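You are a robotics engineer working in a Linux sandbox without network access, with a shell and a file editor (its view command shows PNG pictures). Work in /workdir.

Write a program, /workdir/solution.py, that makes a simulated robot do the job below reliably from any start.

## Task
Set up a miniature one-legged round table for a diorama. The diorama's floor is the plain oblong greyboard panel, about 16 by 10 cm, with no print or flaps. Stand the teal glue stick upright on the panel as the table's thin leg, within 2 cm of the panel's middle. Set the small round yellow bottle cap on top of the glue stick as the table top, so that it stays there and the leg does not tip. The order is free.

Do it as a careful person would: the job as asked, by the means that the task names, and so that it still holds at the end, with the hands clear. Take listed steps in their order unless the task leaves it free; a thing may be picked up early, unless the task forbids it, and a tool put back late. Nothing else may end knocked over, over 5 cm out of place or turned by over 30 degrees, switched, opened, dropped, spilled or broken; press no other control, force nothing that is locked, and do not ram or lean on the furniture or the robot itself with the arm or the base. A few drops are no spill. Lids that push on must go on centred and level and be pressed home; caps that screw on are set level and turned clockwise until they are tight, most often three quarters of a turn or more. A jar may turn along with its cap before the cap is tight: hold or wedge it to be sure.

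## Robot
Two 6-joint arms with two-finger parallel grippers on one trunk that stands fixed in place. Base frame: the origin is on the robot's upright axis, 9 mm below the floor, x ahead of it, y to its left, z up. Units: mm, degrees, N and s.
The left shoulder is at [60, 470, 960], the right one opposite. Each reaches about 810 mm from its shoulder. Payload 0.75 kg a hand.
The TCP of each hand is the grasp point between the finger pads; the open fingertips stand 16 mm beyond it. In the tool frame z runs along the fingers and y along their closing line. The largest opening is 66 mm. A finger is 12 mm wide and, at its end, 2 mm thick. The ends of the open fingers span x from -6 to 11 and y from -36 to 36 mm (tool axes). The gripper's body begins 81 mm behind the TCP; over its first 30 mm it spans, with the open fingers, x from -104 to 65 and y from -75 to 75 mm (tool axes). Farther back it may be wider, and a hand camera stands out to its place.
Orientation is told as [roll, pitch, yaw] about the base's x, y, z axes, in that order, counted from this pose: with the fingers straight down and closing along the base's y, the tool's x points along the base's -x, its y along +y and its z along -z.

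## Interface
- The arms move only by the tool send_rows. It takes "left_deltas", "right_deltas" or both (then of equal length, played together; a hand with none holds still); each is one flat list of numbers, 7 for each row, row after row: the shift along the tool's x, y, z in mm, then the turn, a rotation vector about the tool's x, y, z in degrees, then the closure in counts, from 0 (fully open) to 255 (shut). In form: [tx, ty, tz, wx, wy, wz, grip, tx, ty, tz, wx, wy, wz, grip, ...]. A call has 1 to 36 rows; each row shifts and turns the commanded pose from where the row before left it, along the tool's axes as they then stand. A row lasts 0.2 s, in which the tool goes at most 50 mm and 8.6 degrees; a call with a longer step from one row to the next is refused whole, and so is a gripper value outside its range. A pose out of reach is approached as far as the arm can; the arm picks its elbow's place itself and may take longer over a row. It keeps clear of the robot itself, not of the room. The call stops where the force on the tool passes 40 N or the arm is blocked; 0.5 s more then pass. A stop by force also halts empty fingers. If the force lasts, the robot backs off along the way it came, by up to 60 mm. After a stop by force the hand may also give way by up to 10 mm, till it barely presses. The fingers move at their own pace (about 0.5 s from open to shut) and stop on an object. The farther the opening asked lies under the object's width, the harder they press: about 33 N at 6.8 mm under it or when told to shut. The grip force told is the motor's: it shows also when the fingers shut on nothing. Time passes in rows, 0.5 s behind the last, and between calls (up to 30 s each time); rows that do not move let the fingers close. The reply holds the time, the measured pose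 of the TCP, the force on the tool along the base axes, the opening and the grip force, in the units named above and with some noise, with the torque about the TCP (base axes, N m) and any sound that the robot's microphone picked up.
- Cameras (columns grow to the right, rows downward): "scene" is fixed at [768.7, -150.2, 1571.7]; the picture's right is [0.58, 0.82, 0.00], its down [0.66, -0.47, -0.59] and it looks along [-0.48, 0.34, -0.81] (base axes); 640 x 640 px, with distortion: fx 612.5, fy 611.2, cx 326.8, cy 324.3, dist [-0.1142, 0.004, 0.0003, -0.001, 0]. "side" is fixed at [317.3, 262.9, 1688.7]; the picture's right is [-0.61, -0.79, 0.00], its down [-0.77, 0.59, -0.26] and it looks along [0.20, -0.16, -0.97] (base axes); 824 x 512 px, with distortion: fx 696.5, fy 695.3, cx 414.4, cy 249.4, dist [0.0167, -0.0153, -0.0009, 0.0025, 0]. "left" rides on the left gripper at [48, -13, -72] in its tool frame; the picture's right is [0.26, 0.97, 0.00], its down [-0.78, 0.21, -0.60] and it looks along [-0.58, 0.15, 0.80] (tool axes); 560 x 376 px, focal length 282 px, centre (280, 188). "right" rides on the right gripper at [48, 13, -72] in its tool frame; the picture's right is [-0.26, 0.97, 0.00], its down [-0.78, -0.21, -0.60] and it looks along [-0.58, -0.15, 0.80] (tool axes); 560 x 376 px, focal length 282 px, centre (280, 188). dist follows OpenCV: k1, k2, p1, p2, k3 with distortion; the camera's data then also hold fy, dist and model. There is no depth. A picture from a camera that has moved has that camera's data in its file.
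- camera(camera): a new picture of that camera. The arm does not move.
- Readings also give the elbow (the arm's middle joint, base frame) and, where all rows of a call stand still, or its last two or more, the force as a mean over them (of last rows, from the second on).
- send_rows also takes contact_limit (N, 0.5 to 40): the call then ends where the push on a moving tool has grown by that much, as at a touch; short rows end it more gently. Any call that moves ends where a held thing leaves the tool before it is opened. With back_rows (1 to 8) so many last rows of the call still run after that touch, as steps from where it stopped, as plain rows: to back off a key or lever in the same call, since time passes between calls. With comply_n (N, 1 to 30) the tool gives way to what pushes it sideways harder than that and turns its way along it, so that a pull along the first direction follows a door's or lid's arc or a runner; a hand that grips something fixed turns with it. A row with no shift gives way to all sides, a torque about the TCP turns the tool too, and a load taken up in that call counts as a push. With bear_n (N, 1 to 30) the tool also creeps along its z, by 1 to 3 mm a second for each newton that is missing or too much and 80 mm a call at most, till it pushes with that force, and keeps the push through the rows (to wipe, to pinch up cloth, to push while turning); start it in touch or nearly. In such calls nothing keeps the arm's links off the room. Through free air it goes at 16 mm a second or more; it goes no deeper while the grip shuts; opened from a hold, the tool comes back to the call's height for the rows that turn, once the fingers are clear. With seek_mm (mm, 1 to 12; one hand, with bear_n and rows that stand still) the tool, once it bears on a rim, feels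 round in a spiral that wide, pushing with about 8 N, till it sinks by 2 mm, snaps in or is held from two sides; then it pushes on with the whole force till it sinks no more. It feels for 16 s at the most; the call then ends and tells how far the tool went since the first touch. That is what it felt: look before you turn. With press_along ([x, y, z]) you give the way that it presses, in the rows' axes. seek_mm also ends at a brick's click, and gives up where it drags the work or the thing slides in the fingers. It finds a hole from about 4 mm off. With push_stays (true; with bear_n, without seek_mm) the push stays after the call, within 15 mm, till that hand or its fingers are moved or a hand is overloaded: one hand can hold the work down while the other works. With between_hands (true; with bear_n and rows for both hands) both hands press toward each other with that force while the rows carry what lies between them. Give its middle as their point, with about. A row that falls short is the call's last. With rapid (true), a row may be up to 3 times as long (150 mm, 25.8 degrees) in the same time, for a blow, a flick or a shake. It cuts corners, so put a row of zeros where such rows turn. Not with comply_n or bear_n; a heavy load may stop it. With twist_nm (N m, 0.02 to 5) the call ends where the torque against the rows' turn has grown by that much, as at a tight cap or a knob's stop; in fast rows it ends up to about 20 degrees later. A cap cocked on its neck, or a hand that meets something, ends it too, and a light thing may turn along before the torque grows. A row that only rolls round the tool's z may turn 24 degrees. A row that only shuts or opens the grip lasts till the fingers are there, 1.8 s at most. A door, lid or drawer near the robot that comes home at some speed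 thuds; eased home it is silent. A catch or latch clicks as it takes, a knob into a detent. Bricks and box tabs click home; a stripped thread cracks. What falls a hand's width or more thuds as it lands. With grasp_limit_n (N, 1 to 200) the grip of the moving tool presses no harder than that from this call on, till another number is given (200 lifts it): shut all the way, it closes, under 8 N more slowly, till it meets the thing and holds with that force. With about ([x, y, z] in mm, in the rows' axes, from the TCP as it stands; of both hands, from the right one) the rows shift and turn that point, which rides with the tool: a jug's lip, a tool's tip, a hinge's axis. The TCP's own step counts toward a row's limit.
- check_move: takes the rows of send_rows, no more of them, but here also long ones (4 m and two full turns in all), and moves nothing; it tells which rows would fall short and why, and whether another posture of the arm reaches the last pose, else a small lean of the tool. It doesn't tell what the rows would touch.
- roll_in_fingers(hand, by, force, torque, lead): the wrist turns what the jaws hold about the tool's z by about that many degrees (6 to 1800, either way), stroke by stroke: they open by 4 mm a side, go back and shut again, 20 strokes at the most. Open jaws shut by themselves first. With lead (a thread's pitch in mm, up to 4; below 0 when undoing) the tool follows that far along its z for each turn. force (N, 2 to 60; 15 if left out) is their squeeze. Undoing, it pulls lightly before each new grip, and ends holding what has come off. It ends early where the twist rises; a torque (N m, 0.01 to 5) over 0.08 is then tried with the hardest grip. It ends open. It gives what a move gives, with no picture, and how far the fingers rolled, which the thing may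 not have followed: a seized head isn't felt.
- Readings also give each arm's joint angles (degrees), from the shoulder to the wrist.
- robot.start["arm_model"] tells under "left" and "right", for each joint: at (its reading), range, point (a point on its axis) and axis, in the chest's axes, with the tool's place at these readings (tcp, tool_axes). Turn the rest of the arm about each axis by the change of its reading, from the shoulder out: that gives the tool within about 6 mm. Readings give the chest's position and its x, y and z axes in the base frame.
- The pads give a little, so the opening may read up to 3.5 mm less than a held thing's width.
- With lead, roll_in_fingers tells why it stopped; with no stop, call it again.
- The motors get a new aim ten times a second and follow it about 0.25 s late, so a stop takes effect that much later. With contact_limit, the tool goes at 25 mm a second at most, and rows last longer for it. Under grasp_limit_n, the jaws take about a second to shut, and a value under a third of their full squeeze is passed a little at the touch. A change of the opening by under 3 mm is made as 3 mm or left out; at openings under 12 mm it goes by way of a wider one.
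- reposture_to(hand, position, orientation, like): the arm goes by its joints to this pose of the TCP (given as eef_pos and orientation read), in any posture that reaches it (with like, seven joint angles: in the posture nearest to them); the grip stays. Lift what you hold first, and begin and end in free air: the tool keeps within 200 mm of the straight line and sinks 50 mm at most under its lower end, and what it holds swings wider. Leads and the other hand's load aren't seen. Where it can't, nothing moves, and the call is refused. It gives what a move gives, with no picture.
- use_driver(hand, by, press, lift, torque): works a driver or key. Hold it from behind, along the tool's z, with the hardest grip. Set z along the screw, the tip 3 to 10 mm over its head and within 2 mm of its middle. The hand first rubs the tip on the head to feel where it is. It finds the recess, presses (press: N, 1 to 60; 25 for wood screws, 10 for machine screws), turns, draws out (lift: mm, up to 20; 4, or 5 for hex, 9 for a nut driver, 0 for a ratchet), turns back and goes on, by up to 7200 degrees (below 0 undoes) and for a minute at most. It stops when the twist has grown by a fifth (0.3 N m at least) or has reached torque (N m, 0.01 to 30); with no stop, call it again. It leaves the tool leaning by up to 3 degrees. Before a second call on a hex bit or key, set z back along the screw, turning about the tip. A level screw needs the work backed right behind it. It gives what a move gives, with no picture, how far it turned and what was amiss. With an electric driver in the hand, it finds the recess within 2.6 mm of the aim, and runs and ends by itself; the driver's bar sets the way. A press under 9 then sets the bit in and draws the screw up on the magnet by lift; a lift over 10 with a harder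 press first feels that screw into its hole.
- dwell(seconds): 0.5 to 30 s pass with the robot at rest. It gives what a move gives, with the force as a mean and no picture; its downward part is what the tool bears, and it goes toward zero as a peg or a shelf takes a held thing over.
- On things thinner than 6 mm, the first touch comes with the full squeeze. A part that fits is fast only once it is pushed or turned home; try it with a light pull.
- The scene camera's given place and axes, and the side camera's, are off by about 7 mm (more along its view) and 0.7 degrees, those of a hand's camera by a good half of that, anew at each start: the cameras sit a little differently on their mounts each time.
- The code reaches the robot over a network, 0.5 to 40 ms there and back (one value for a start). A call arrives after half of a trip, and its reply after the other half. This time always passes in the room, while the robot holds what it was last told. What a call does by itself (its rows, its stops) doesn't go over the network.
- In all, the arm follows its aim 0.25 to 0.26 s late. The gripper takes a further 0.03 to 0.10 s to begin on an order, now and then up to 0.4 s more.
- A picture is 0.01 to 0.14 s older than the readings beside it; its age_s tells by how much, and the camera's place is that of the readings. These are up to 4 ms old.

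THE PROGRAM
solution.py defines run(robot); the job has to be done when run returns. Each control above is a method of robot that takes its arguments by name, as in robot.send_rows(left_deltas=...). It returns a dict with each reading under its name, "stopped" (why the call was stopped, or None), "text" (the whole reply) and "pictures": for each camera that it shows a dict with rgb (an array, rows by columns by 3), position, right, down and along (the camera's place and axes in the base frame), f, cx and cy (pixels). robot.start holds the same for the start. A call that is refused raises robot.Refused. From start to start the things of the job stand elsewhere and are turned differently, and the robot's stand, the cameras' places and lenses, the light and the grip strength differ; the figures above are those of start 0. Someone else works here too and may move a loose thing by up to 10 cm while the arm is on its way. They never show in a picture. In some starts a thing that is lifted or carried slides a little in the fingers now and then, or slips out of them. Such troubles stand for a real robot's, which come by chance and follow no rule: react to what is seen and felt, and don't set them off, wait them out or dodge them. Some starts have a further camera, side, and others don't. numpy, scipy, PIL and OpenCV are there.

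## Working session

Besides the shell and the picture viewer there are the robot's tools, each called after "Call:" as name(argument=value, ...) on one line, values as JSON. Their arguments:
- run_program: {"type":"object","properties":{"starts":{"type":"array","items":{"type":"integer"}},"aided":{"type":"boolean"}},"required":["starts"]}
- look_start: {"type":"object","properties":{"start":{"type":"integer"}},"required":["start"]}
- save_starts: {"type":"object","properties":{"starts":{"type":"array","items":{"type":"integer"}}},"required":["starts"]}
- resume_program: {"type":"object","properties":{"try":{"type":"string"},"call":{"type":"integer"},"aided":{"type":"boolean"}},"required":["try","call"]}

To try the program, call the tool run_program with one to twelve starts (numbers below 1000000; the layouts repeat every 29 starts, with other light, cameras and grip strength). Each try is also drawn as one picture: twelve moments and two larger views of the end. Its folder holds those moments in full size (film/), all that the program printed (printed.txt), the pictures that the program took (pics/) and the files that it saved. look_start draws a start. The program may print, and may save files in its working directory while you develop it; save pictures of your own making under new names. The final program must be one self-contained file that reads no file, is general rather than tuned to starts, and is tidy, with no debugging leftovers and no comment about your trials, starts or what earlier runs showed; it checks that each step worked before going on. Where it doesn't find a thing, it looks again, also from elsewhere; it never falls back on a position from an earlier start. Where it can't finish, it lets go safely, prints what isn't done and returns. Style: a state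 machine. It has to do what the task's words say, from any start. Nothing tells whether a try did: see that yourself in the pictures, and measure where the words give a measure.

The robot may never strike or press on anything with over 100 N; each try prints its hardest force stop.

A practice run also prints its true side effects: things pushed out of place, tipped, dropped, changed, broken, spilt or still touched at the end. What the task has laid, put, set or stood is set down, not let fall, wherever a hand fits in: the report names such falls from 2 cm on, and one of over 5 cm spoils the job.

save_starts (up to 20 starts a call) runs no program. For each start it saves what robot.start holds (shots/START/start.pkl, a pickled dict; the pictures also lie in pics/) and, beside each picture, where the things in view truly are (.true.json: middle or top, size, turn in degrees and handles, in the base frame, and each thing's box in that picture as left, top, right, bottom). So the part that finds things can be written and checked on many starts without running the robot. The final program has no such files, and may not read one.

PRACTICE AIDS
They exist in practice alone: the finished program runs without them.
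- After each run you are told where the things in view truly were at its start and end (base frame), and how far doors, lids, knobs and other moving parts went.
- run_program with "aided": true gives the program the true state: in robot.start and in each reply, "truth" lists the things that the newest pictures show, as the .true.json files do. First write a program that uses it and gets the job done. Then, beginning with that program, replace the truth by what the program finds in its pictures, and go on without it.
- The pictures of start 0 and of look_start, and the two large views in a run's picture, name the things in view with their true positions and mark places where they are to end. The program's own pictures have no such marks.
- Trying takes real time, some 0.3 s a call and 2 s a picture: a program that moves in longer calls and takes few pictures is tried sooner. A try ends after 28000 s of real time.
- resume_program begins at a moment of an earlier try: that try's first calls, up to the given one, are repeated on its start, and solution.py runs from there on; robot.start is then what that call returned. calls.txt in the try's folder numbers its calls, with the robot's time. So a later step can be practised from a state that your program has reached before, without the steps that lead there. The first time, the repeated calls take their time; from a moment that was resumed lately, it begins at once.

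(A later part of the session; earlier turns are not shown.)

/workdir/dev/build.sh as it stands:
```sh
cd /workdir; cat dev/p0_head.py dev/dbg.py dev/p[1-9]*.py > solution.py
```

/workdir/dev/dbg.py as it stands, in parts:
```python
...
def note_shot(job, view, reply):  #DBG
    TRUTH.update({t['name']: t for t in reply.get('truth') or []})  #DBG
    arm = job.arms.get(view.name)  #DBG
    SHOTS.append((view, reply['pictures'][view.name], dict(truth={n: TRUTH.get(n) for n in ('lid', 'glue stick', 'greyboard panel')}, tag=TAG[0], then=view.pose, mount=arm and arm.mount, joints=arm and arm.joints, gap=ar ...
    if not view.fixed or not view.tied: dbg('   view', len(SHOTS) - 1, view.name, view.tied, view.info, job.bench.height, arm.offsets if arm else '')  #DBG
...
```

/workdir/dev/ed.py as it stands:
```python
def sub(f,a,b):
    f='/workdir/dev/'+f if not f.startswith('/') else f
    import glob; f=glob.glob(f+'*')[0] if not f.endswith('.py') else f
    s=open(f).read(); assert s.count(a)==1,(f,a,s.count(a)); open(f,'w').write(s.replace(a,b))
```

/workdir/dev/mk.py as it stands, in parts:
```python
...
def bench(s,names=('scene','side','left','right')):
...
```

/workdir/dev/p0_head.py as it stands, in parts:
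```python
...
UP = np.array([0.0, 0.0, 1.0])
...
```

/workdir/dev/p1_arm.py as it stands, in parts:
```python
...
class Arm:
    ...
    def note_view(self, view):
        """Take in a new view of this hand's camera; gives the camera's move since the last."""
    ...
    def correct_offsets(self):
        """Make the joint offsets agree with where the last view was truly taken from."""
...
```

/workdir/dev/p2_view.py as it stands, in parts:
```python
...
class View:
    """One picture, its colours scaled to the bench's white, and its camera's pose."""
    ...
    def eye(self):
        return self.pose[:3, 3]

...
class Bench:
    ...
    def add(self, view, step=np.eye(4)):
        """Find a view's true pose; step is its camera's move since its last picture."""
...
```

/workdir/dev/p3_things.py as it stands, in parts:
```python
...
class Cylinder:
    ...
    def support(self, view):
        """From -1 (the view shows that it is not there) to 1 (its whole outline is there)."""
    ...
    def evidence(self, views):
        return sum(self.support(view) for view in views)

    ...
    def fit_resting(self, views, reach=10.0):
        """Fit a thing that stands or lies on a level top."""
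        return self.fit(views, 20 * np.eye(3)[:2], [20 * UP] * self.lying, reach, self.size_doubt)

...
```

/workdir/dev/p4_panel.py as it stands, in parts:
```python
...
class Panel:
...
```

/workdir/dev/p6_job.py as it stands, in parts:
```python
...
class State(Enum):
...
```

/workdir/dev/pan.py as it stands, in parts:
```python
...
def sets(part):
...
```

```bash
cd /workdir; cat dev/p0_head.py dev/p1_arm.py
```

```text
"""Stand the glue stick on the greyboard panel and set the bottle cap on top of it.

The arms' readings are some degrees off, so every hand picture is tied to the other
pictures by the speckle of the bench top; that gives the hand's true pose.  The things
are measured in the same pictures, and a state machine (class Job) does the work.

Units are mm and degrees.  A pose is a 4 x 4 matrix in the base frame.
"""
import contextlib
import itertools
from dataclasses import dataclass, replace
from enum import Enum, auto
from functools import cached_property
from operator import itemgetter

import cv2
import numpy as np
from scipy import ndimage
from scipy.optimize import least_squares
from scipy.spatial.transform import Rotation
from scipy.stats import siegelslopes

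UP = np.array([0.0, 0.0, 1.0])
FINGERS_DOWN = np.diag([-1.0, 1.0, -1.0])
FULL_GAP = 66.0
TIP_BEYOND_TCP = 16.0


class Setback(Exception):
    """A step did not work out; the job has to look again."""


# ------------------------------------------------------------------ geometry

def unit(vector):
    vector = np.asarray(vector, float)
    return vector / np.maximum(np.linalg.norm(vector, axis=-1, keepdims=True), 1e-9)


def length(vector):
    return float(np.linalg.norm(vector))


def heading(degrees):
    """The level unit vector at this angle from the base's x axis."""
    return np.array([np.cos(np.radians(degrees)), np.sin(np.radians(degrees)), 0.0])


def bearing(vector):
    return float(np.degrees(np.arctan2(vector[1], vector[0])))


def turn(rotation_vector):
    return cv2.Rodrigues(np.radians(np.asarray(rotation_vector, float)))[0]


def turn_of(matrix):
    return Rotation.from_matrix(matrix[:3, :3]).as_rotvec(degrees=True)


def swing_between(first, second):
    """The smallest rotation that takes one unit vector to another."""
    normal = np.cross(first, second)
    return turn(unit(normal) * np.degrees(np.arctan2(length(normal), first @ second)))


def make_pose(position, axes):
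    pose = np.zeros(np.shape(axes)[:-2] + (4, 4))
    pose[..., :3, :3], pose[..., :3, 3], pose[..., 3, 3] = axes, position, 1
    return pose


def inverse(pose):
    return np.linalg.inv(pose)


def carry(pose, points):
    """Points given in the pose's own frame, in the outer frame."""
    return np.asarray(points, float) @ pose[:3, :3].T + pose[:3, 3]


def shifted(pose, shift):
    return make_pose(pose[..., :3, 3] + shift, pose[..., :3, :3])


def hand_axes(yaw, lean):
    """Tool axes with the fingers leaning from straight down toward the heading yaw."""
    return turn([0, 0, yaw]) @ turn([0, -lean, 0]) @ FINGERS_DOWN


def between(first, last, step, step_angle):
    """Poses on the straight way from first (left out) to last."""
    shift = last[:3, 3] - first[:3, 3]
    swing = turn_of(last[:3, :3] @ first[:3, :3].T)
    count = int(np.ceil(max(length(shift) / step, length(swing) / step_angle, 1)))
    return [make_pose(first[:3, 3] + part * shift, turn(part * swing) @ first[:3, :3])
            for part in np.arange(1, count + 1) / count]


# ------------------------------------------------------------------ the arms

SHOULDER = np.eye(6)[1]


class Kinematics:
    """One arm's joints: waist, shoulder, elbow, forearm roll, wrist pitch, wrist roll."""

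    def __init__(self, model, chest):
        points = np.array(model["point"], float)
        shoulder, elbow, wrist = points[1], points[3], points[5]
        self.shoulder = shoulder + chest
        self.upper, self.fore = length(elbow - shoulder), length(wrist - elbow)
        self.hand = length(model["tcp"] - wrist)
        bend = np.degrees(np.arccos(unit(elbow - shoulder) @ unit(wrist - elbow)))
        crook = model["at"][3] - bend
        ranges = np.delete(np.array(model["range"], float), 2, axis=0)
        self.low, self.high = ranges.T + [0, crook, -crook, 0, 0, 0]
        self.low[[2, 4]] = 15.0, 8.0    # the elbow and the wrist are never quite straight

    @staticmethod
    def link_axes(waist, pitch):
        return Rotation.from_euler("ZY", np.stack([waist, pitch], axis=-1), degrees=True).as_matrix()

    def links(self, joints):
        """The places of the elbow and the wrist, and the forearm's axes."""
        waist, lift, bend = joints.T[:3]
        forearm = self.link_axes(waist, lift + bend)
        elbow = self.shoulder + self.upper * self.link_axes(waist, lift)[..., 2]
        return elbow, elbow + self.fore * forearm[..., 2], forearm

    def pose(self, joints):
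        _, wrist, forearm = self.links(joints)
        axes = forearm @ Rotation.from_euler("ZYZ", joints[3:], degrees=True).as_matrix()
        return make_pose(wrist + self.hand * axes[:, 2], axes)

    def joints(self, pose):
        """The elbow-up joints for a pose or poses; the elbow comes out straight if it is too far."""
        x, y, z = (pose[..., :3, 3] - self.hand * pose[..., :3, 2] - self.shoulder).T
        cosine = (x * x + y * y + z * z - self.upper ** 2 - self.fore ** 2) / (2 * self.upper * self.fore)
        bend = np.arccos(np.clip(cosine, -1, 1))
        lift = np.arctan2(np.hypot(x, y), z) - np.arctan2(
            self.fore * np.sin(bend), self.upper + self.fore * np.cos(bend))
        waist = np.arctan2(y, x)
        forearm = self.link_axes(*np.degrees([waist, lift + bend]))
        tool_x, tool_y, tool_z = (forearm.swapaxes(-1, -2) @ pose[..., :3, :3]).T
        return np.degrees([waist, lift, bend, np.arctan2(tool_z[1], tool_z[0]),
                           np.arccos(np.clip(tool_z[2], -1, 1)), np.arctan2(tool_y[2], -tool_x[2])]).T

    def spare(self, joints):
        """Degrees left to the nearest joint limit."""
        return np.minimum(joints - self.low, self.high - joints).min(axis=-1)

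    def limited(self, joints):
        return np.clip(joints, self.low + 2, self.high - 2)

    def within_reach(self, pose):
        """The pose, changed as far as the arm's length and the joints' limits demand."""
        wrist = pose[:3, 3] - self.hand * pose[:3, 2] - self.shoulder
        pose = shifted(pose, unit(wrist) * min(0.96 * (self.upper + self.fore) - length(wrist), 0))
        return self.pose(self.limited(self.joints(pose)))


class Arm:
    """Moves one hand to true poses, leading each joint by what sag and friction hold back."""

    # Leads in degrees, while a joint turns back and while it turns forward.
    FRICTION_LEADS = np.array([[-0.2, 0.06, -0.7, -0.15, -0.3, -0.3], [0.13, 0.32, 0.1, 0.19, 0.2, 0.1]])
    LEADS_PER_MM_OF_REACH = np.outer([-0.0057, -0.0013], SHOULDER)
    TIP_CORNER = np.array([8.5, 0.0, 14.7])     # midway between the corners that the camera sees
    ROWS_PER_CALL = 36
    LARGEST_MISS = 11.0

    def __init__(self, robot, side):
        self.robot, self.side = robot, side
        self.kinematics = Kinematics(robot.start["arm_model"][side], robot.start["chest position"])
        self.take_readings(robot.start)
        self.commanded = self.read_pose
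        self.closure = 0.0
        self.tension = np.zeros(6)      # -1, 1: on the verge of turning back, forward; 0: at ease
        self.offsets = np.zeros(6)      # the true joint angles less the read ones
        self.mount = np.eye(4)          # the camera in the tool frame
        self.mount_shift = np.zeros(3)  # its true place less the told one
        self.backdrop = 0.0             # each pixel at its brightest, so only the fingers are dark
        self.sighting = None            # the camera's last view, with the joints as then read

    def take_readings(self, reply):
        axes = Rotation.from_euler("xyz", reply[self.side + "_orientation"], degrees=True)
        self.read_pose = make_pose(reply[self.side + "_eef_pos"], axes.as_matrix() @ FINGERS_DOWN)
        self.joints = self.kinematics.joints(self.read_pose)
        self.posture = [float(angle) for angle in reply[self.side + "_joint angles"]]
        self.gap = reply[self.side + "_finger_gap"]
        self.reply = reply  #DBG

    @property
    def pose(self):
        return self.kinematics.pose(self.joints + self.offsets)

    def joints_for(self, pose):
        return self.kinematics.joints(pose) - self.offsets

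    def note_view(self, view):
        """Take in a new view of this hand's camera; gives the camera's move since the last."""
        step = np.eye(4)
        if self.sighting:
            step = inverse(self.sighting[0].pose) @ self.pose @ self.mount
        self.sighting = view, self.joints
        told = inverse(self.read_pose) @ view.told
        if self.gap > FULL_GAP - 1:
            self.backdrop = np.maximum(self.backdrop, view.soft.max(axis=2))
            self.find_mount(view, told)
        self.mount = shifted(told, self.mount_shift)
        return step

    def find_mount(self, view, told):
        """Reckon the camera's true place on the hand from where it shows the open fingertips."""
        rays = []
        for side in (-0.5, 0.5):
            corner = carry(inverse(told), self.TIP_CORNER + [0, side * self.gap, 0])
            near = np.intp(corner[:2] / corner[2] * view.focal + view.centre)
            window = cv2.circle(np.zeros_like(view.pale), near, 60, 1, -1)
            labels = cv2.connectedComponents(window * (self.backdrop < 0.5))[1]
            finger = np.bincount(labels[near[1]:].ravel(), minlength=2)[1:].argmax() + 1
            pixels = np.r_[np.argwhere(labels == finger)[:, ::-1], [[0, 9999]]]
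            pixel = pixels[np.argmin(pixels @ [side, 1])]
            rays.append(told[:3, :3] @ np.r_[(pixel - view.centre) / view.focal, 1])
        rays = np.array([ray / length(ray[::2]) for ray in rays])
        tips = told[:3, 3] + rays * self.gap / max(rays[1, 1] - rays[0, 1], 0.1)
        shift = self.TIP_CORNER - tips.mean(axis=0)
        if length((tips[1] - tips[0])[::2]) < 1.6 and length(shift) < 20:
            self.mount_shift = shift
        dbg('   mount', self.side, shift, length((tips[1] - tips[0])[::2]))  #DBG

    def correct_offsets(self):
        """Make the joint offsets agree with where the last view was truly taken from."""
        if not self.sighting:
            return
        view, joints = self.sighting
        undo = self.mount @ inverse(view.pose)

        def misfit(offsets):
            error = undo @ self.kinematics.pose(joints + offsets)
            return np.r_[error[:3, 3] / 0.02, turn_of(error) / 0.01, offsets / 2]
        self.offsets = least_squares(misfit, self.offsets, method="lm").x

    def accept(self, reply):
        self.take_readings(reply)
        if reply["stopped"] or "out of reach" in reply["text"]:
            self.commanded = self.read_pose
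            dbg('STOP', reply['stopped'])  #DBG
            raise Setback("the %s arm was stopped (%s)" % (self.side, reply["stopped"] or "out of reach"))

    def rise_afresh(self, rise):
        """Go straight up to a pose given outright, so that the commanded pose is known again."""
        pose = self.kinematics.within_reach(shifted(self.read_pose, UP * rise))
        angles = Rotation.from_matrix(pose[:3, :3] @ FINGERS_DOWN).as_euler("xyz", degrees=True)
        try:
            reply = self.robot.reposture_to(hand=self.side, position=pose[:3, 3].tolist(),
                                            orientation=angles.tolist(), like=self.posture)
        except self.robot.Refused:
            dbg('REFUSED reposture')  #DBG
            return self.send([pose])
        self.commanded = pose
        self.accept(reply)

    def send(self, poses, **options):
        """Play commanded poses, each in one row where the limits of a row allow it."""
        rows = []
        for goal in poses:
            for pose in between(self.commanded, goal, 48, 8.3):
                step = inverse(self.commanded) @ pose
                rows.append([*step[:3, 3], *turn_of(step), self.closure])
                self.commanded = pose
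        for first in range(0, len(rows), self.ROWS_PER_CALL):
            deltas = np.ravel(rows[first:first + self.ROWS_PER_CALL]).tolist()
            self.accept(self.robot.send_rows(**{self.side + "_deltas": deltas}, **options))

    def leads(self, joints):
        reach = length((self.kinematics.links(joints)[1] - self.kinematics.shoulder)[:2])
        return self.FRICTION_LEADS + self.LEADS_PER_MM_OF_REACH * reach

    def follow(self, path):
        """Go through joint sets, one a row."""
        last = self.joints
        lead, poses = self.kinematics.joints(self.commanded) - last, []
        if self.kinematics.spare(path).min() < min(self.kinematics.spare(last), 0) - 6:
            raise Setback("the way is out of the %s arm's reach" % self.side)
        for joints in self.kinematics.limited(path):
            step, last = joints - last, joints
            share = np.clip(np.abs(step) / 0.15, 0, 1)
            lead += share * (np.choose(step > 0, self.leads(joints)) - lead)
            self.tension += share * (np.sign(step) - self.tension)
            poses.append(self.kinematics.pose(joints + lead))
        self.send(poses + poses[-1:])
        LAGS.append((self.side, self.joints, self.tension * 1, last + lead - self.joints, last - self.joints, True))  #DBG
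        if length((self.read_pose - self.kinematics.pose(path[-1]))[:3, 3]) > self.LARGEST_MISS:
            raise Setback("the %s hand did not arrive" % self.side)

    def nudge(self, angles, tension):
        """Turn joints by small angles, and take up or let off their friction as tension says."""
        change = angles + (tension - self.tension) * np.diff(self.leads(self.joints), axis=0)[0] * 0.4
        self.tension = np.array(tension, float)
        self.send([self.kinematics.pose(self.kinematics.joints(self.commanded) + change)])

    def move(self, *goals, step=25.0):
        """Go in straight lines through true poses, step mm a row."""
        poses = [self.pose]
        for goal in goals:
            poses += between(poses[-1], goal, step, 7.0)
        self.follow([self.joints_for(pose) for pose in poses[1:]])
        dbg('   move', self.side, goals[-1][:3, 3], 'miss', self.pose[:3, 3] - goals[-1][:3, 3], turn_of(self.pose @ inverse(goals[-1])), 'F', np.linalg.norm(self.reply[self.side + '_ft_force']), 'q', self.joints.round())  #DBG

    def sweep_to(self, goal):
        """Poses on the straight way to the goal, turning as the joints' limits allow."""
        first, last = self.joints + self.offsets, self.kinematics.joints(goal)
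        count = 2 + int(max(length((goal - self.pose)[:3, 3]) / 22, np.abs(last - first).max() / 6))
        way = zip(np.linspace(self.pose[:3, 3], goal[:3, 3], count), np.linspace(first, last, count))
        return [self.kinematics.within_reach(make_pose(position, self.kinematics.pose(joints)[:3, :3]))
                for position, joints in way]

    def levers(self, point):
        """How far a point of the tool goes for a degree of the waist, shoulder and elbow."""
        places = [carry(self.kinematics.pose(self.joints + self.offsets + step), point)
                  for step in np.eye(6)[:3] * 0.01]
        return (places - carry(self.pose, point)).T / 0.01

    def line_up(self, point, target):
        """Creep with waist and elbow until the shoulder alone can take a point to the target."""
        for _ in range(24):
            levers = self.levers(point)
            angles = np.linalg.solve(levers, target - carry(self.pose, point)) * [1, 0, 1]
            miss = np.abs(angles) * np.linalg.norm(levers[:2], axis=0)
            dbg('   creep', miss * np.sign(angles), carry(self.pose, point)[2] - target[2])  #DBG
            ways = np.pad(np.sign(angles) * (miss > 0.42), (0, 3))
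            if not ways.any() and (self.tension == SHOULDER).all():
                break
            self.nudge(ways * np.pad(0.5 * np.abs(angles), (0, 3)).clip(0.04, 0.25), ways + SHOULDER)

    def lower(self, point, height):
        """Sink a point of the tool by the shoulder alone, to this height or until it is held up."""
        step, stalled = 1.5, -3.0       # the shoulder's friction takes up the first millimetres
        now = carry(self.pose, point)[2]
        while now > height + step / 2 and stalled < 4.0:
            self.nudge(SHOULDER * step / -self.levers(point)[2, 1], SHOULDER)
            before, now = now, carry(self.pose, point)[2]
            stalled = 0.0 if before - now > 0.7 * step else stalled + step - (before - now)
            dbg('   lower', now - height, stalled)  #DBG

    def aim_gap(self, gap):
        """Let the fingers go to this opening along with the next move."""
        self.closure = 255.0 * (1 - min(gap, FULL_GAP) / FULL_GAP)

    def set_gap(self, gap, force=200.0):
        """Move the fingers, with the joints first eased so that the jolt cannot shift them."""
        self.nudge(0, np.zeros(6))
        self.aim_gap(gap)
        self.send([self.commanded] * 4, grasp_limit_n=force)
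```

```bash
cd /workdir; cat dev/p4_panel.py
```

```text
# ------------------------------------------------------------------ the panel and the clutter

WORK_LOW, WORK_HIGH = np.array([240.0, -480.0]), np.array([800.0, 480.0])


@dataclass(frozen=True)
class Panel:
    middle: np.ndarray
    yaw: float
    half: np.ndarray

    THICKNESS = 2.0

    def off_middle(self, thing):
        return length((thing.middle - self.middle)[:2])

    def covers(self, points, margin=0.0):
        offsets = (points - self.middle) @ turn([0, 0, self.yaw])
        return (np.abs(offsets[..., :2]) < self.half + margin).all(axis=-1)


def surface_maps(views, grid, cell, things):
    """Roughness, colour slopes and coverage of the bench top, fused over the views.

    The slopes along x and along y are each given for two tints and the brightness,
    in units of how much the bench's own speckle varies in them.
    """
    total, weights = 0.0, 1e-6
    for view in views:
        pixels, grain = view.project(grid), view.grain(grid)
        light = view.soft.max(axis=2)
        dark = light < 0.65 * cv2.dilate(light, disc(5)).clip(0.65)
        hidden = dark | view.masks["teal"] | view.masks["yellow"]
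        for thing in things:
            cv2.fillConvexPoly(hidden, thing.silhouette(view), 1)
        plain = cv2.erode(1 - hidden, disc(3), borderValue=0)
        valid = np.float32(sample(plain, pixels) * (grain < 4))[..., None]
        colour = np.log(sample(view.colours(0.6), pixels) + 0.05) * valid
        fine, wide = (blur(colour, s) / (blur(valid, s)[..., None] + 1e-6) for s in (0.8, 2.5))
        weight = np.float32(cv2.erode(valid, disc(1)) / np.maximum(grain, 1.2) ** 2)[..., None]
        layers = np.dstack([(fine - wide).mean(axis=2), *np.gradient(fine, cell, axis=(0, 1))])
        total, weights = total + weight * layers, weights + weight
    maps, seen = total / weights, weights > 0.01
    maps = (maps - blur(maps, 3.0)) * seen      # without soft shadows
    rough = np.abs(maps[..., 0])
    usual = maps[seen[..., 0] & (blur(rough, 2.0) < 0.008), 1:].reshape(-1, 3)
    spreads, tints = np.linalg.eigh(usual.T @ usual / (len(usual) + 1))
    slopes = [np.tanh(maps[..., first:first + 3] @ tints / np.sqrt(9 * spreads + 1e-8)) for first in (1, 4)]
    return np.dstack([np.minimum(rough, 0.015), *slopes, seen])


def best_oblong(maps, favour, cell, yaw):
    """The best oblong at this yaw: straight edges, smoother than the bench, no creases or flaps."""
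    halves = half_long, half_wide = round(80 / cell), round(46 / cell)
    to_map = turn([0, 0, yaw])[:2, :2]
    corners = np.array(list(itertools.product(*((0, n) for n in maps.shape[:2])))) @ to_map
    pixels = level_grid(corners.min(axis=0), corners.max(axis=0), 1.0, 0)[..., :2] @ to_map[::-1].T
    rough, seen = (sample(maps[..., index].copy(), pixels) for index in (0, 7))
    slopes = [sample(maps[..., first:first + 3].copy(), pixels) for first in (1, 4)]

    def mean(image, rows, columns):
        return cv2.blur(image, (2 * columns + 1, 2 * rows + 1), borderType=cv2.BORDER_CONSTANT)

    def roughness(rows, columns):
        return np.log((mean(rough, rows, columns) + 3e-4) / (mean(seen, rows, columns) + 0.05))

    lines, folds, edges, surrounds = [], [], [], []
    for axis, half in enumerate(halves):
        slope = slopes[0] * np.float32(to_map[0, axis]) + slopes[1] * np.float32(to_map[1, axis])
        slope = mean(slope, *np.roll([0, halves[1 - axis] - 3], axis))
        lines.append(np.linalg.norm(slope, axis=2))
        folds.append(np.abs(slope[..., 2]).clip(0.15, 0.7) / 0.15)
        edge = np.log(ndimage.maximum_filter1d(lines[axis], 7, axis).clip(0.2))
        edge = np.minimum(edge, edge / 3)
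        band = roughness(*np.roll([4, half_wide - 5], axis)).clip(max=np.log(0.008))
        edges += [np.roll(edge, sign * half, axis) for sign in (1, -1)]
        surrounds.append(sum(np.roll(band, sign * (half + 8), axis) for sign in (1, -1)) / 2)
    crease = ndimage.maximum_filter1d(folds[0], 2 * half_long - 19, 0)
    outer = ndimage.maximum_filter1d(folds[1], 13, 1)
    flaps = np.minimum(*(np.roll(outer, sign * (half_wide + 16), 1) for sign in (1, -1)))
    merit = (np.mean(edges, axis=0) - 0.5 * np.log(crease * flaps) + sample(favour, pixels)
             + np.minimum(*surrounds) - roughness(half_long - 5, half_wide - 5))
    merit[mean(seen, half_long, half_wide) < 0.7] = -9
    best = np.array(np.unravel_index(merit.argmax(), merit.shape))
    sides = []
    for line, middle, half in zip((lines[0][:, best[1]], lines[1][best[0]]), best, halves):
        pairs = middle + np.array([-half, half]) + list(itertools.product(range(-5, 6), repeat=2))
        likeness = line.take(pairs, mode="clip").sum(axis=1) - 0.01 * (pairs @ [-1, 1] - 2 * half) ** 2
        sides.append(pairs[likeness.argmax()])
    middle = to_map @ (corners.min(axis=0) + np.mean(sides, axis=1))
    return float(merit.max()), yaw, middle * cell, np.diff(sides)[:, 0] * cell / 2


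def find_panel(views, level, things, last, least_merit):
    """The plain oblong panel, or None; a place near the arms and near its last one is favoured."""
    cell = 2.0
    grid = level_grid(WORK_LOW, WORK_HIGH, cell, level + Panel.THICKNESS / 2)
    maps = np.float32(surface_maps(views, grid, cell, things))
    favour = np.float32((640 - grid[..., 0]).clip(max=0) / 250)
    if last:
        distance = np.linalg.norm((grid - last.middle)[..., :2], axis=2)
        favour += np.interp(distance, [6, 10, 110, 200], [0.4, 0, 0, -0.3])

    def best_of(yaws):
        return max((best_oblong(maps, favour, cell, yaw) for yaw in yaws), key=itemgetter(0))
    yaw = best_of(range(0, 180, 3))[1]
    merit, yaw, middle, half = best_of(yaw + np.arange(-2, 3))
    dbg('  panel', WORK_LOW + middle, yaw, half * 2, 'true', TRUTH.get('greyboard panel', {}).get('centre'), 'merit %.2f' % merit)  #DBG
    panel = Panel(np.r_[WORK_LOW + middle, level + Panel.THICKNESS], yaw, half)
    if merit < least_merit:
        return None
    return last if last and last.off_middle(panel) < 7 else panel


class Clutter:
    """How high things may stand on the bench: the space that no view sees through."""

    CELL = 6.0
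    LOW, HIGH = np.array([150.0, -800.0]), np.array([950.0, 800.0])
    TALL = 240.0

    def __init__(self, views, level, panel):
        self.level = level
        self.grid = level_grid(self.LOW, self.HIGH, self.CELL, level)
        masks = [self.bare_mask(view) for view in views]

        def seen_through(height):
            return sum(sample(mask, view.project(self.grid + UP * height))
                       for view, mask in zip(views, masks))
        self.bare = np.uint8(seen_through(0) > 0)
        self.off_panel = ~panel.covers(self.grid, 22)
        self.off_bench = self.before_front_edge()
        votes = np.cumsum([seen_through(height) for height in np.arange(10, self.TALL, 10)], axis=0)
        heights = 10.0 * (votes < 3).sum(axis=0)
        heights[panel.covers(self.grid, 6) | self.off_bench] = 0
        heights = cv2.morphologyEx(heights, cv2.MORPH_OPEN, disc(1))
        self.heights = np.select([heights < 50, heights > 150], [0, self.TALL], heights)

    @staticmethod
    def bare_mask(view):
        """The pixels that show a wide, pale, unbroken surface."""
        shade = np.log(view.soft + 0.05)
        tinted = np.ptp(shade - np.median(shade[view.pale > 0], axis=0), axis=2) > 0.22
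        stepped = cv2.morphologyEx(shade.mean(axis=2), cv2.MORPH_GRADIENT, disc(2)) > 0.13
        bare = cv2.morphologyEx(np.uint8(~tinted & ~stepped & (view.grey() > 0.5)), cv2.MORPH_OPEN, disc(8))
        _, labels, stats, _ = cv2.connectedComponentsWithStats(bare)
        areas = np.r_[0, stats[1:, cv2.CC_STAT_AREA]]
        return np.uint8(areas[labels] > 0.2 * areas.max())

    def before_front_edge(self):
        columns = np.flatnonzero(self.bare.sum(axis=0) >= 0.3 * self.bare.sum(axis=0).max())
        edge = self.grid[self.bare.argmax(axis=0)[columns], columns]
        slope, offset = siegelslopes(edge[:, 0], edge[:, 1])
        return self.grid[..., 0] < offset + slope * self.grid[..., 1] + 10

    def near(self, body, margin):
        offsets = self.grid[:, :, None, :2] - body.at(np.linspace(0.1, 0.9, 7))[:, :2]
        return np.linalg.norm(offsets, axis=-1).min(axis=-1) < body.radius + margin

    def clear_away(self, body):
        """Forget what was seen of the stick or the cap, which are reckoned with as measured."""
        near = self.near(body, 26)
        self.heights[near] = 0
        self.bare[near & ~self.off_bench] = 1

    def vacant(self):
        return cv2.erode(self.bare, disc(5)) & self.off_panel

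    def relief(self, bystanders):
        """The heights in the base frame, with these things on the bench."""
        tops = [(2 * body.middle[2] - body.lowest - self.level) * self.near(body, 2) for body in bystanders]
        return self.level + np.max([self.heights, *tops], axis=0)

    def cells(self, points):
        """The rows and the columns of the cells under these points."""
        cells = np.rint((points[..., :2] - self.LOW) / self.CELL).astype(int)
        cells = cells.clip(0, np.array(self.heights.shape) - 1)
        return cells[..., 0], cells[..., 1]
```

```bash
cd /workdir; python - <<'P'
import glob,re,numpy as np
for f in sorted(glob.glob('runs/02[0-8]*/debug.txt')):
    H=[];st='';first=None;sets=[]
    for l in open(f):
        w=l.split()
        if not w: continue
        if w[0]=='view':
            m=re.search(r'\] (\d{3}\.\d) ',l); H.append(float(m[1]))
        if w[0]=='DECIDE' and first is None: first=H[-1]
        if w[0]=='set': sets.append(l.strip()[4:])
    if first: print(f.split('/')[1],first,H[-1],round(H[-1]-first,1),sets)
P
```

```text
020_start69 805.4 804.9 -0.5 ['[0.1, -0.4, 1.3]']
020_start74 796.0 795.3 -0.7 ['[-1.6, 1.5, -4.2]', '[0.0, -0.1, 2.1]', '[-0.0, -0.4, 0.1]']
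020_start76 789.4 789.6 0.2 ['[0.6, 1.1, 2.1]']
020_start77 791.1 791.0 -0.1 ['[0.9, -0.4, -0.3]']
020_start78 806.4 806.6 0.2 ['[-0.5, 0.6, -2.1]', '[-0.6, 0.6, -1.2]', '[0.4, 0.7, 1.1]']
020_start79 800.1 800.6 0.5 ['[-0.1, 0.3, 1.1]']
020_start80 807.8 807.9 0.1 ['[-0.3, 0.4, 0.1]']
021_start107 804.9 805.9 1.0 ['[0.8, -0.5, 1.0]', '[-0.4, -0.3, -0.0]', '[0.3, -0.9, 0.4]', '[0.1, 0.8, 0.7]']
021_start81 816.6 814.6 -2.0 ['[-2.0, 0.5, -4.5]']
021_start83 796.9 797.7 0.8 []
021_start86 809.4 809.7 0.3 []
021_start95 810.3 809.5 -0.8 ['[-0.1, -0.1, 0.4]', '[-0.4, -0.4, -0.1]', '[-1.8, -0.3, -0.1]', '[-0.0, 0.5, 0.3]', '[-0.4, 0.4, 0.3]', '[-0.9, 0.9, 0.4]', '[0.3, 0.7, 0.3]']
022_start112 811.7 809.8 -1.9 ['[-0.1, 0.2, 0.3]', '[1.2, -0.6, 1.1]', '[0.1, -0.0, -1.6]']
022_start113 788.9 790.5 1.6 ['[-1.6, -0.4, -2.4]']
022_start115 811.6 811.1 -0.5 ['[2.3, 0.2, -0.3]', '[0.1, -0.7, -0.3]']
022_start120 806.1 807.5 1.4 ['[0.4, 0.0, 1.2]', '[-0.5, -1.2, 1.5]', '[-0.3, 0.3, 0.3]']
022_start124 805.1 805.4 0.3 ['[-0.6, -0.1, -1.1]', '[0.1, 0.9, 0.8]']
022_start136 807.7 808.6 0.9 ['[-0.7, -0.4, -3.1]', '[-0.3, -0.5, 1.2]', '[0.5, 1.0, 1.1]']
023_start145 810.5 808.5 -2.0 ['[-0.1, -0.2, -0.2]']
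023_start146 793.8 795.1 1.3 ['[-0.7, -0.6, -0.1]']
023_start148 798.1 799.1 1.0 ['[0.1, -0.8, 0.9]']
023_start150 805.6 805.4 -0.2 ['[-0.2, -0.4, 3.5]', '[0.6, 0.2, 0.6]']
023_start157 811.3 811.7 0.4 ['[-0.5, -0.5, 0.4]']
024_start147 804.4 803.8 -0.6 ['[1.2, -0.0, 0.2]']
024_start151 802.8 802.0 -0.8 ['[0.6, -0.2, -0.3]']
024_start152 797.5 797.5 0.0 ['[-0.3, 0.9, -2.8]']
024_start154 800.8 799.8 -1.0 ['[-0.7, -0.5, -1.1]']
024_start155 790.9 790.6 -0.3 ['[-0.9, -0.0, -1.8]']
024_start156 808.4 809.3 0.9 ['[1.1, -1.2, 0.8]']
024_start158 797.3 797.0 -0.3 ['[0.2, -0.4, 0.0]', '[0.9, -0.0, 1.0]']
024_start159 806.8 808.2 1.4 ['[0.1, -0.5, 0.9]']
024_start160 800.4 799.1 -1.3 ['[0.0, 0.1, 0.5]']
024_start161 796.3 795.6 -0.7 ['[0.3, -0.9, 0.4]']
024_start162 798.7 797.6 -1.1 ['[-0.2, -0.1, 0.9]', '[0.3, -1.3, 0.3]']
024_start163 796.4 797.5 1.1 ['[0.5, 0.1, 1.6]']
025_start11602 803.0 804.6 1.6 ['[0.1, 0.3, 0.1]', '[-1.1, -0.6, 0.5]', '[-1.0, -0.4, -2.5]']
025_start11603 795.3 796.6 1.3 ['[-0.5, -0.6, 1.4]', '[0.1, -1.1, 1.0]']
025_start2902 803.1 801.4 -1.7 ['[1.1, -0.6, -0.3]']
025_start2903 806.0 805.9 -0.1 ['[-0.7, -0.5, 0.7]']
025_start2914 806.2 804.8 -1.4 ['[-0.6, 0.1, -0.7]']
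025_start2918 790.1 790.5 0.4 ['[0.1, -0.7, 0.9]']
025_start5802 799.5 801.5 2.0 ['[0.3, 1.0, 2.5]']
025_start5809 798.5 796.2 -2.3 ['[-1.4, -0.4, -3.3]']
025_start8702 810.8 810.7 -0.1 []
025_start8703 801.8 799.8 -2.0 ['[0.6, -1.1, 0.5]']
028_start1183 803.2 809.6 6.4 ['[1.1, 1.9, 6.1]']
```

```bash
cd /workdir; cat dev/p5_plan.py
```

```text
# ------------------------------------------------------------------ choosing grips and ways

PAD = np.array([2.5, 0.0, 9.0])     # midway between the fingers' ends, in the tool frame
FINGER_PLAY = 18.0                  # how much wider than a thing the fingers open around it
SPINS = np.array([turn([0, 0, spin]) for spin in range(0, 360, 10)])


def hand_points(gap):
    """Points all over the fingers (their ends first), the gripper and the wrist."""
    fingers = [(PAD[0] + x * (6 + 14 * up), y * (gap / 2 + outer * (3 + 39 * up)), TIP_BEYOND_TCP - 97 * up)
               for up in np.linspace(0, 1, 7) for x in (-1, 1) for y in (-1, 1) for outer in (0, 1)]
    slices = ((-81, -104, 65, 75), (-111, -104, 65, 75), (-145, -104, 45, 45), (-180, -40, 40, 40),
              (-215, -40, 40, 40))
    return np.array(fingers + [
        (x, y, z) for z, back, front, half in slices
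        for x in np.linspace(back, front, (front - back) // 28 + 1)
        for y in np.linspace(-half, half, half // 14 + 1)])


def hand_turns(axis, held_axis):
    """Tool axes, all round, that give a thing held along held_axis this axis in the room."""
    side = unit(np.cross(held_axis, [0, 1, 0]))
    grip = np.stack([np.cross(side, held_axis), side, held_axis], axis=-2)
    return np.array([*across(axis), axis]).T @ SPINS @ grip[..., None, :, :]


def grip_pose(thing, part, axes):
    """The tool's pose on a resting thing, the fingertips just clear of what it rests on."""
    position = thing.at(part) - axes @ PAD
    tips = (position[..., 2] + axes[..., 2, :] @ [PAD[0], 0, TIP_BEYOND_TCP]
            - np.abs(axes[..., 2, :2]) @ [6, thing.radius + FINGER_PLAY / 2 + 2])
    position[..., 2] += np.maximum(thing.lowest + 2.5 - tips, 0)
    return make_pose(position, axes)


def backed_off(pose, rise):
    """The pose drawn back along the fingers until it is about so much higher."""
    shift = -pose[..., :3, 2] * rise / np.maximum(-pose[..., 2:3, 2], 0.75)
    shift[..., 2] = rise
    return shifted(pose, shift)


def excess(*amounts):
    return (np.maximum(amounts, 0) ** 2).sum(axis=0)


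@dataclass(frozen=True)
class Errand:
    """One pick and place."""
    arm: Arm
    thing: Cylinder
    part: float         # of the thing's height, where it is gripped
    axes: np.ndarray    # of the tool at the pick
    goal: Cylinder
    final: bool         # False: the thing is only put where it can be taken better
    cost: float


class Planner:
    """Weighs hand poses by reach, by the camera's view and by room to the other things."""

    HOVER = 70.0
    DETOUR_COST = 4.0
    SLANTS = np.array([turn([0, slant, 0]) @ -UP for slant in np.arange(-150, 151, 7.5)])

    def __init__(self, arms, clutter, bystanders, failures):
        self.arms, self.clutter, self.failures = arms, clutter, failures
        relief = clutter.relief(bystanders)
        self.wide_tops = cv2.dilate(relief, disc(7))
        self.shells = [(cv2.erode(relief, disc(2)), 25.0), (relief, 10.0), (cv2.dilate(relief, disc(2)), 5.0),
                       (cv2.dilate(relief, disc(4)) + 5, 1.5), (self.wide_tops + 10, 0.7)]
        self.points = hand_points(48.0)

    @staticmethod
    def arm_points(arm, poses, tool_points):
        """The hand's and the forearm's points; all but the fingertips with room to spare below."""
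        elbow, wrist, forearm = arm.kinematics.links(arm.kinematics.joints(poses))
        line, side = np.linspace(wrist, elbow, 10, axis=1) - UP * 50, 20 * forearm[:, None, :, 1]
        hand = tool_points @ poses[:, :3, :3].swapaxes(1, 2) + poses[:, None, :3, 3]
        hand[..., 2] -= (-0.25 * tool_points[:, 2]).clip(0, 15)
        return np.concatenate([hand, line + side, line - side], axis=1)

    @staticmethod
    def strain(arm, poses):
        joints = arm.joints_for(poses)
        _, _, bend, roll, pitch, spin = joints.T
        strain = excess((60 - bend) / 15, (32 - pitch) / 12, (abs(roll) - 30) / 45, abs(spin) / 220)
        return np.where(arm.kinematics.spare(joints) < 7, np.inf, strain)

    def costs(self, arm, poses):
        costs = self.strain(arm, poses) + 0.3 * self.strain(arm, backed_off(poses, self.HOVER))
        costs[poses[:, 2, 2] > -0.3] = np.inf
        able = costs < np.inf
        if able.any():
            costs[able] += self.hindrance(arm, poses[able])
        return costs

    def hindrance(self, arm, poses):
        points = self.arm_points(arm, poses, self.points)
        body_room = points[:, np.flatnonzero(self.points[:, 2] < -80), 2].min(axis=1) - self.clutter.level
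        other = next(other for other in self.arms if other is not arm)
        hand_room = np.linalg.norm(points - carry(other.pose, [0, 0, -80]), axis=2).min(axis=1)
        gaze = np.degrees(np.arccos(-(poses @ arm.mount)[:, 2, 2].clip(-1, 1)))
        costs = 1 + poses[:, 2, 2] + excess((11 - body_room) / 4, (200 - hand_room) / 25,
                                            (gaze - 45) / 28, abs(poses[:, 2, 1]) / 0.16)
        cells = self.clutter.cells(points)
        for shell, weight in self.shells:
            depths = (shell[cells] - points[..., 2]) * (shell[cells] > self.clutter.level + 11)
            costs += weight * np.sqrt(np.sqrt(((depths / 20).clip(0, 1) ** 4).sum(axis=1)))
        for failed in self.failures:
            alike = (failed.axes * poses[:, :3, :3]).sum(axis=(1, 2)) > 2.85
            costs += 1.5 * alike * (failed.arm is arm)
        return costs

    def grips(self, thing):
        """For each arm, place on the thing and slant in the fingers: the least cost and its axes."""
        axes = hand_turns(thing.axis, self.SLANTS)
        level = (np.abs(axes[..., 2, 1]) < 0.2) & (axes[..., 2, 2] < 0)
        parts = thing.kind.grip_parts
        costs = np.full((len(parts), len(self.arms), *level.shape), np.inf)
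        for table, part in zip(costs, parts if thing.lying else parts[:1]):
            table[:, level] = [self.costs(arm, grip_pose(thing, part, axes[level])) for arm in self.arms]
        best_axes = axes[np.arange(len(axes)), costs.argmin(axis=-1)]
        return costs.min(axis=-1).ravel(), best_axes.reshape(-1, 3, 3)

    def resting_places(self, thing):
        """Ways to put the thing down on bare bench in front of the robot."""
        free = self.clutter.vacant() & (self.wide_tops == self.clutter.level)
        axes = [heading(angle) for angle in range(0, 360, 30)] if thing.kind is STICK and thing.lying else []
        for x, y, axis in itertools.product(range(380, 600, 40), range(-320, 321, 40), [UP] + axes):
            place = replace(thing, middle=np.array([x, y, 0.0]), axis=axis)
            if free[self.clutter.cells(place.at([0.1, 0.5, 0.9]))].all():
                yield replace(place, middle=place.middle + UP * (self.clutter.level - place.lowest))

    def plan(self, thing, goal):
        """The errand that takes a thing to its goal or toward it; with no goal, out of the way."""
        here, axes = self.grips(thing)
        there = self.grips(goal)[0] if goal else here + np.inf
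        targets, costs = [goal], (here + there)[None]
        stops = list(self.resting_places(thing)) if costs.min() > self.DETOUR_COST + 1 else []
        if stops:
            table = np.array([self.grips(stop)[0] + length(stop.middle - thing.middle) / 1000
                              for stop in stops])
            rest = (table + there).min(axis=1, keepdims=True) if goal else 0.0
            by_second_stop = (table + rest).min(axis=0) + 2 * self.DETOUR_COST
            rest = np.minimum(rest, (table + by_second_stop).min(axis=1, keepdims=True))
            targets, costs = targets + stops, np.r_[costs, here + table + self.DETOUR_COST + rest]
        target, grip = np.unravel_index(costs.argmin(), costs.shape)
        part, arm, _ = list(itertools.product(thing.kind.grip_parts, self.arms, self.SLANTS))[grip]
        dbg('  direct', costs[0].min(), len(stops))  #DBG
        dbg('  plan', thing.kind.name, costs.min(), arm.side, '%g@%g' % (grip % len(self.SLANTS) * 7.5 - 150, part), here[grip], 'to', targets[target] and (targets[target].middle.round().tolist(), round(bearing(targets[target].axis))), target == 0)  #DBG
        return Errand(arm, thing, part, axes[grip], targets[target], target == 0, costs.min())

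    def place_pose(self, arm, held, goal):
        """The cost of the best tool pose that brings a held thing to its goal, and that pose."""
        axes = hand_turns(goal.axis, held.axis)
        poses = make_pose(goal.middle - axes @ held.middle, axes)
        costs = self.costs(arm, poses) + np.abs(arm.joints_for(poses) - arm.joints)[:, 5] / 300
        return costs.min(), poses[costs.argmin()]

    def parking_place(self, arm, held):
        """The handiest place on the bench for a held thing, or None."""
        thing = held.moved(arm.pose)
        options = [(self.place_pose(arm, held, place)[0] + length(place.middle - thing.middle) / 100, place)
                   for place in self.resting_places(thing)]
        return min([(np.inf, None), *options], key=itemgetter(0))[1]

    def route(self, arm, goal, held=None):
        """Poses from the hand to the goal, raised over whatever stands in between."""
        points = hand_points(arm.gap)
        if held:
            rim = held.radius * ROUND[::9] @ across(held.axis)
            points = np.r_[points, held.foot + rim, held.middle + rim, held.top + rim]
        way = np.array(arm.sweep_to(goal))
        places = self.arm_points(arm, way, points)
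        lifts = (self.wide_tops[self.clutter.cells(places)] + 25 - places[..., 2]).max(axis=1).clip(0)
        lifts = np.minimum(np.maximum.accumulate(lifts), np.maximum.accumulate(lifts[::-1])[::-1])
        dbg('   route lift', lifts.max(), lifts[0], lifts[-1])  #DBG
        return [arm.kinematics.within_reach(pose) for pose in shifted(way, np.outer(lifts, UP))] + [goal]
```

```bash
cd /workdir/dev; python - <<'P'
from ed import sub
sub('p3','''def hull_sides(pixels):''','''def raised(thing, rise):
    """The thing, if there is one, so much higher."""
    return thing and replace(thing, middle=thing.middle + UP * rise)


def hull_sides(pixels):''')
sub('p3','''    def borne_out(self, views):''','''    def evidence_past_hand(self, views):
        """The evidence with a hand close by, which may hide it in all views but its own, the first."""
        return self.evidence(views[:1]) + sum(max(self.support(view), 0) for view in views[1:])

    def borne_out(self, views):''')
sub('p5','''yield replace(place, middle=place.middle + UP * (self.clutter.level - place.lowest))''','''yield raised(place, self.clutter.level - place.lowest)''')
sub('p6','''        return replace(thing, middle=thing.middle + UP * Panel.THICKNESS).fit_resting(self.views)''','''        return raised(thing, Panel.THICKNESS).fit_resting(self.views)''')
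sub('p6','''        view = View(name, reply["pictures"][name])
        self.bench.add(view, np.eye(4) if view.fixed else self.arms[name].note_view(view))
        for arm in self.arms.values():
            arm.correct_offsets()
        note_shot(self, view, reply)  #DBG
        return view
''','''        view, level = View(name, reply["pictures"][name]), self.bench.height
        self.bench.add(view, np.eye(4) if view.fixed else self.arms[name].note_view(view))
        self.follow_bench(self.bench.height - level)
        for arm in self.arms.values():
            arm.correct_offsets()
        note_shot(self, view, reply)  #DBG
        return view

    def follow_bench(self, rise):
        """Let all that rests on the bench go along with a correction of its measured height."""
        self.things = {kind: raised(thing, rise) for kind, thing in self.things.items()}
        self.panel = raised(self.panel, rise)
        if self.clutter:
            self.clutter.level += rise
        if self.errand:
            self.errand = replace(self.errand, goal=raised(self.errand.goal, rise))
''')
sub('p6','''            if stick.evidence(views) < 0.6:''','''            if stick.evidence_past_hand(views) < 0.6:''')
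sub('p6','''        if slid > 6 or stick.evidence(views) < 0.2:
            return State.CARRY
''','''        self.stick_in_doubt = stick.evidence_past_hand(views) < 0.3 and not self.stick_in_doubt
        if slid > 6 or self.stick_in_doubt:
            return State.CARRY
''')
sub('p6','''        self.failures = []
''','''        self.stick_in_doubt = False     # out of sight under the cap, so to be seen from aside once more
        self.failures = []
''')
sub('p6','''        self.errand, self.carries, self.balks = None, 0, 0
''','''        self.errand, self.carries, self.balks, self.stick_in_doubt = None, 0, 0, False
''')
P
cd ..; sh dev/build.sh; python -c "import solution"; python -c "
print([n for n in range(2000,2100) if n%29 in (23,)])"
```

```text
[2024, 2053, 2082]
```

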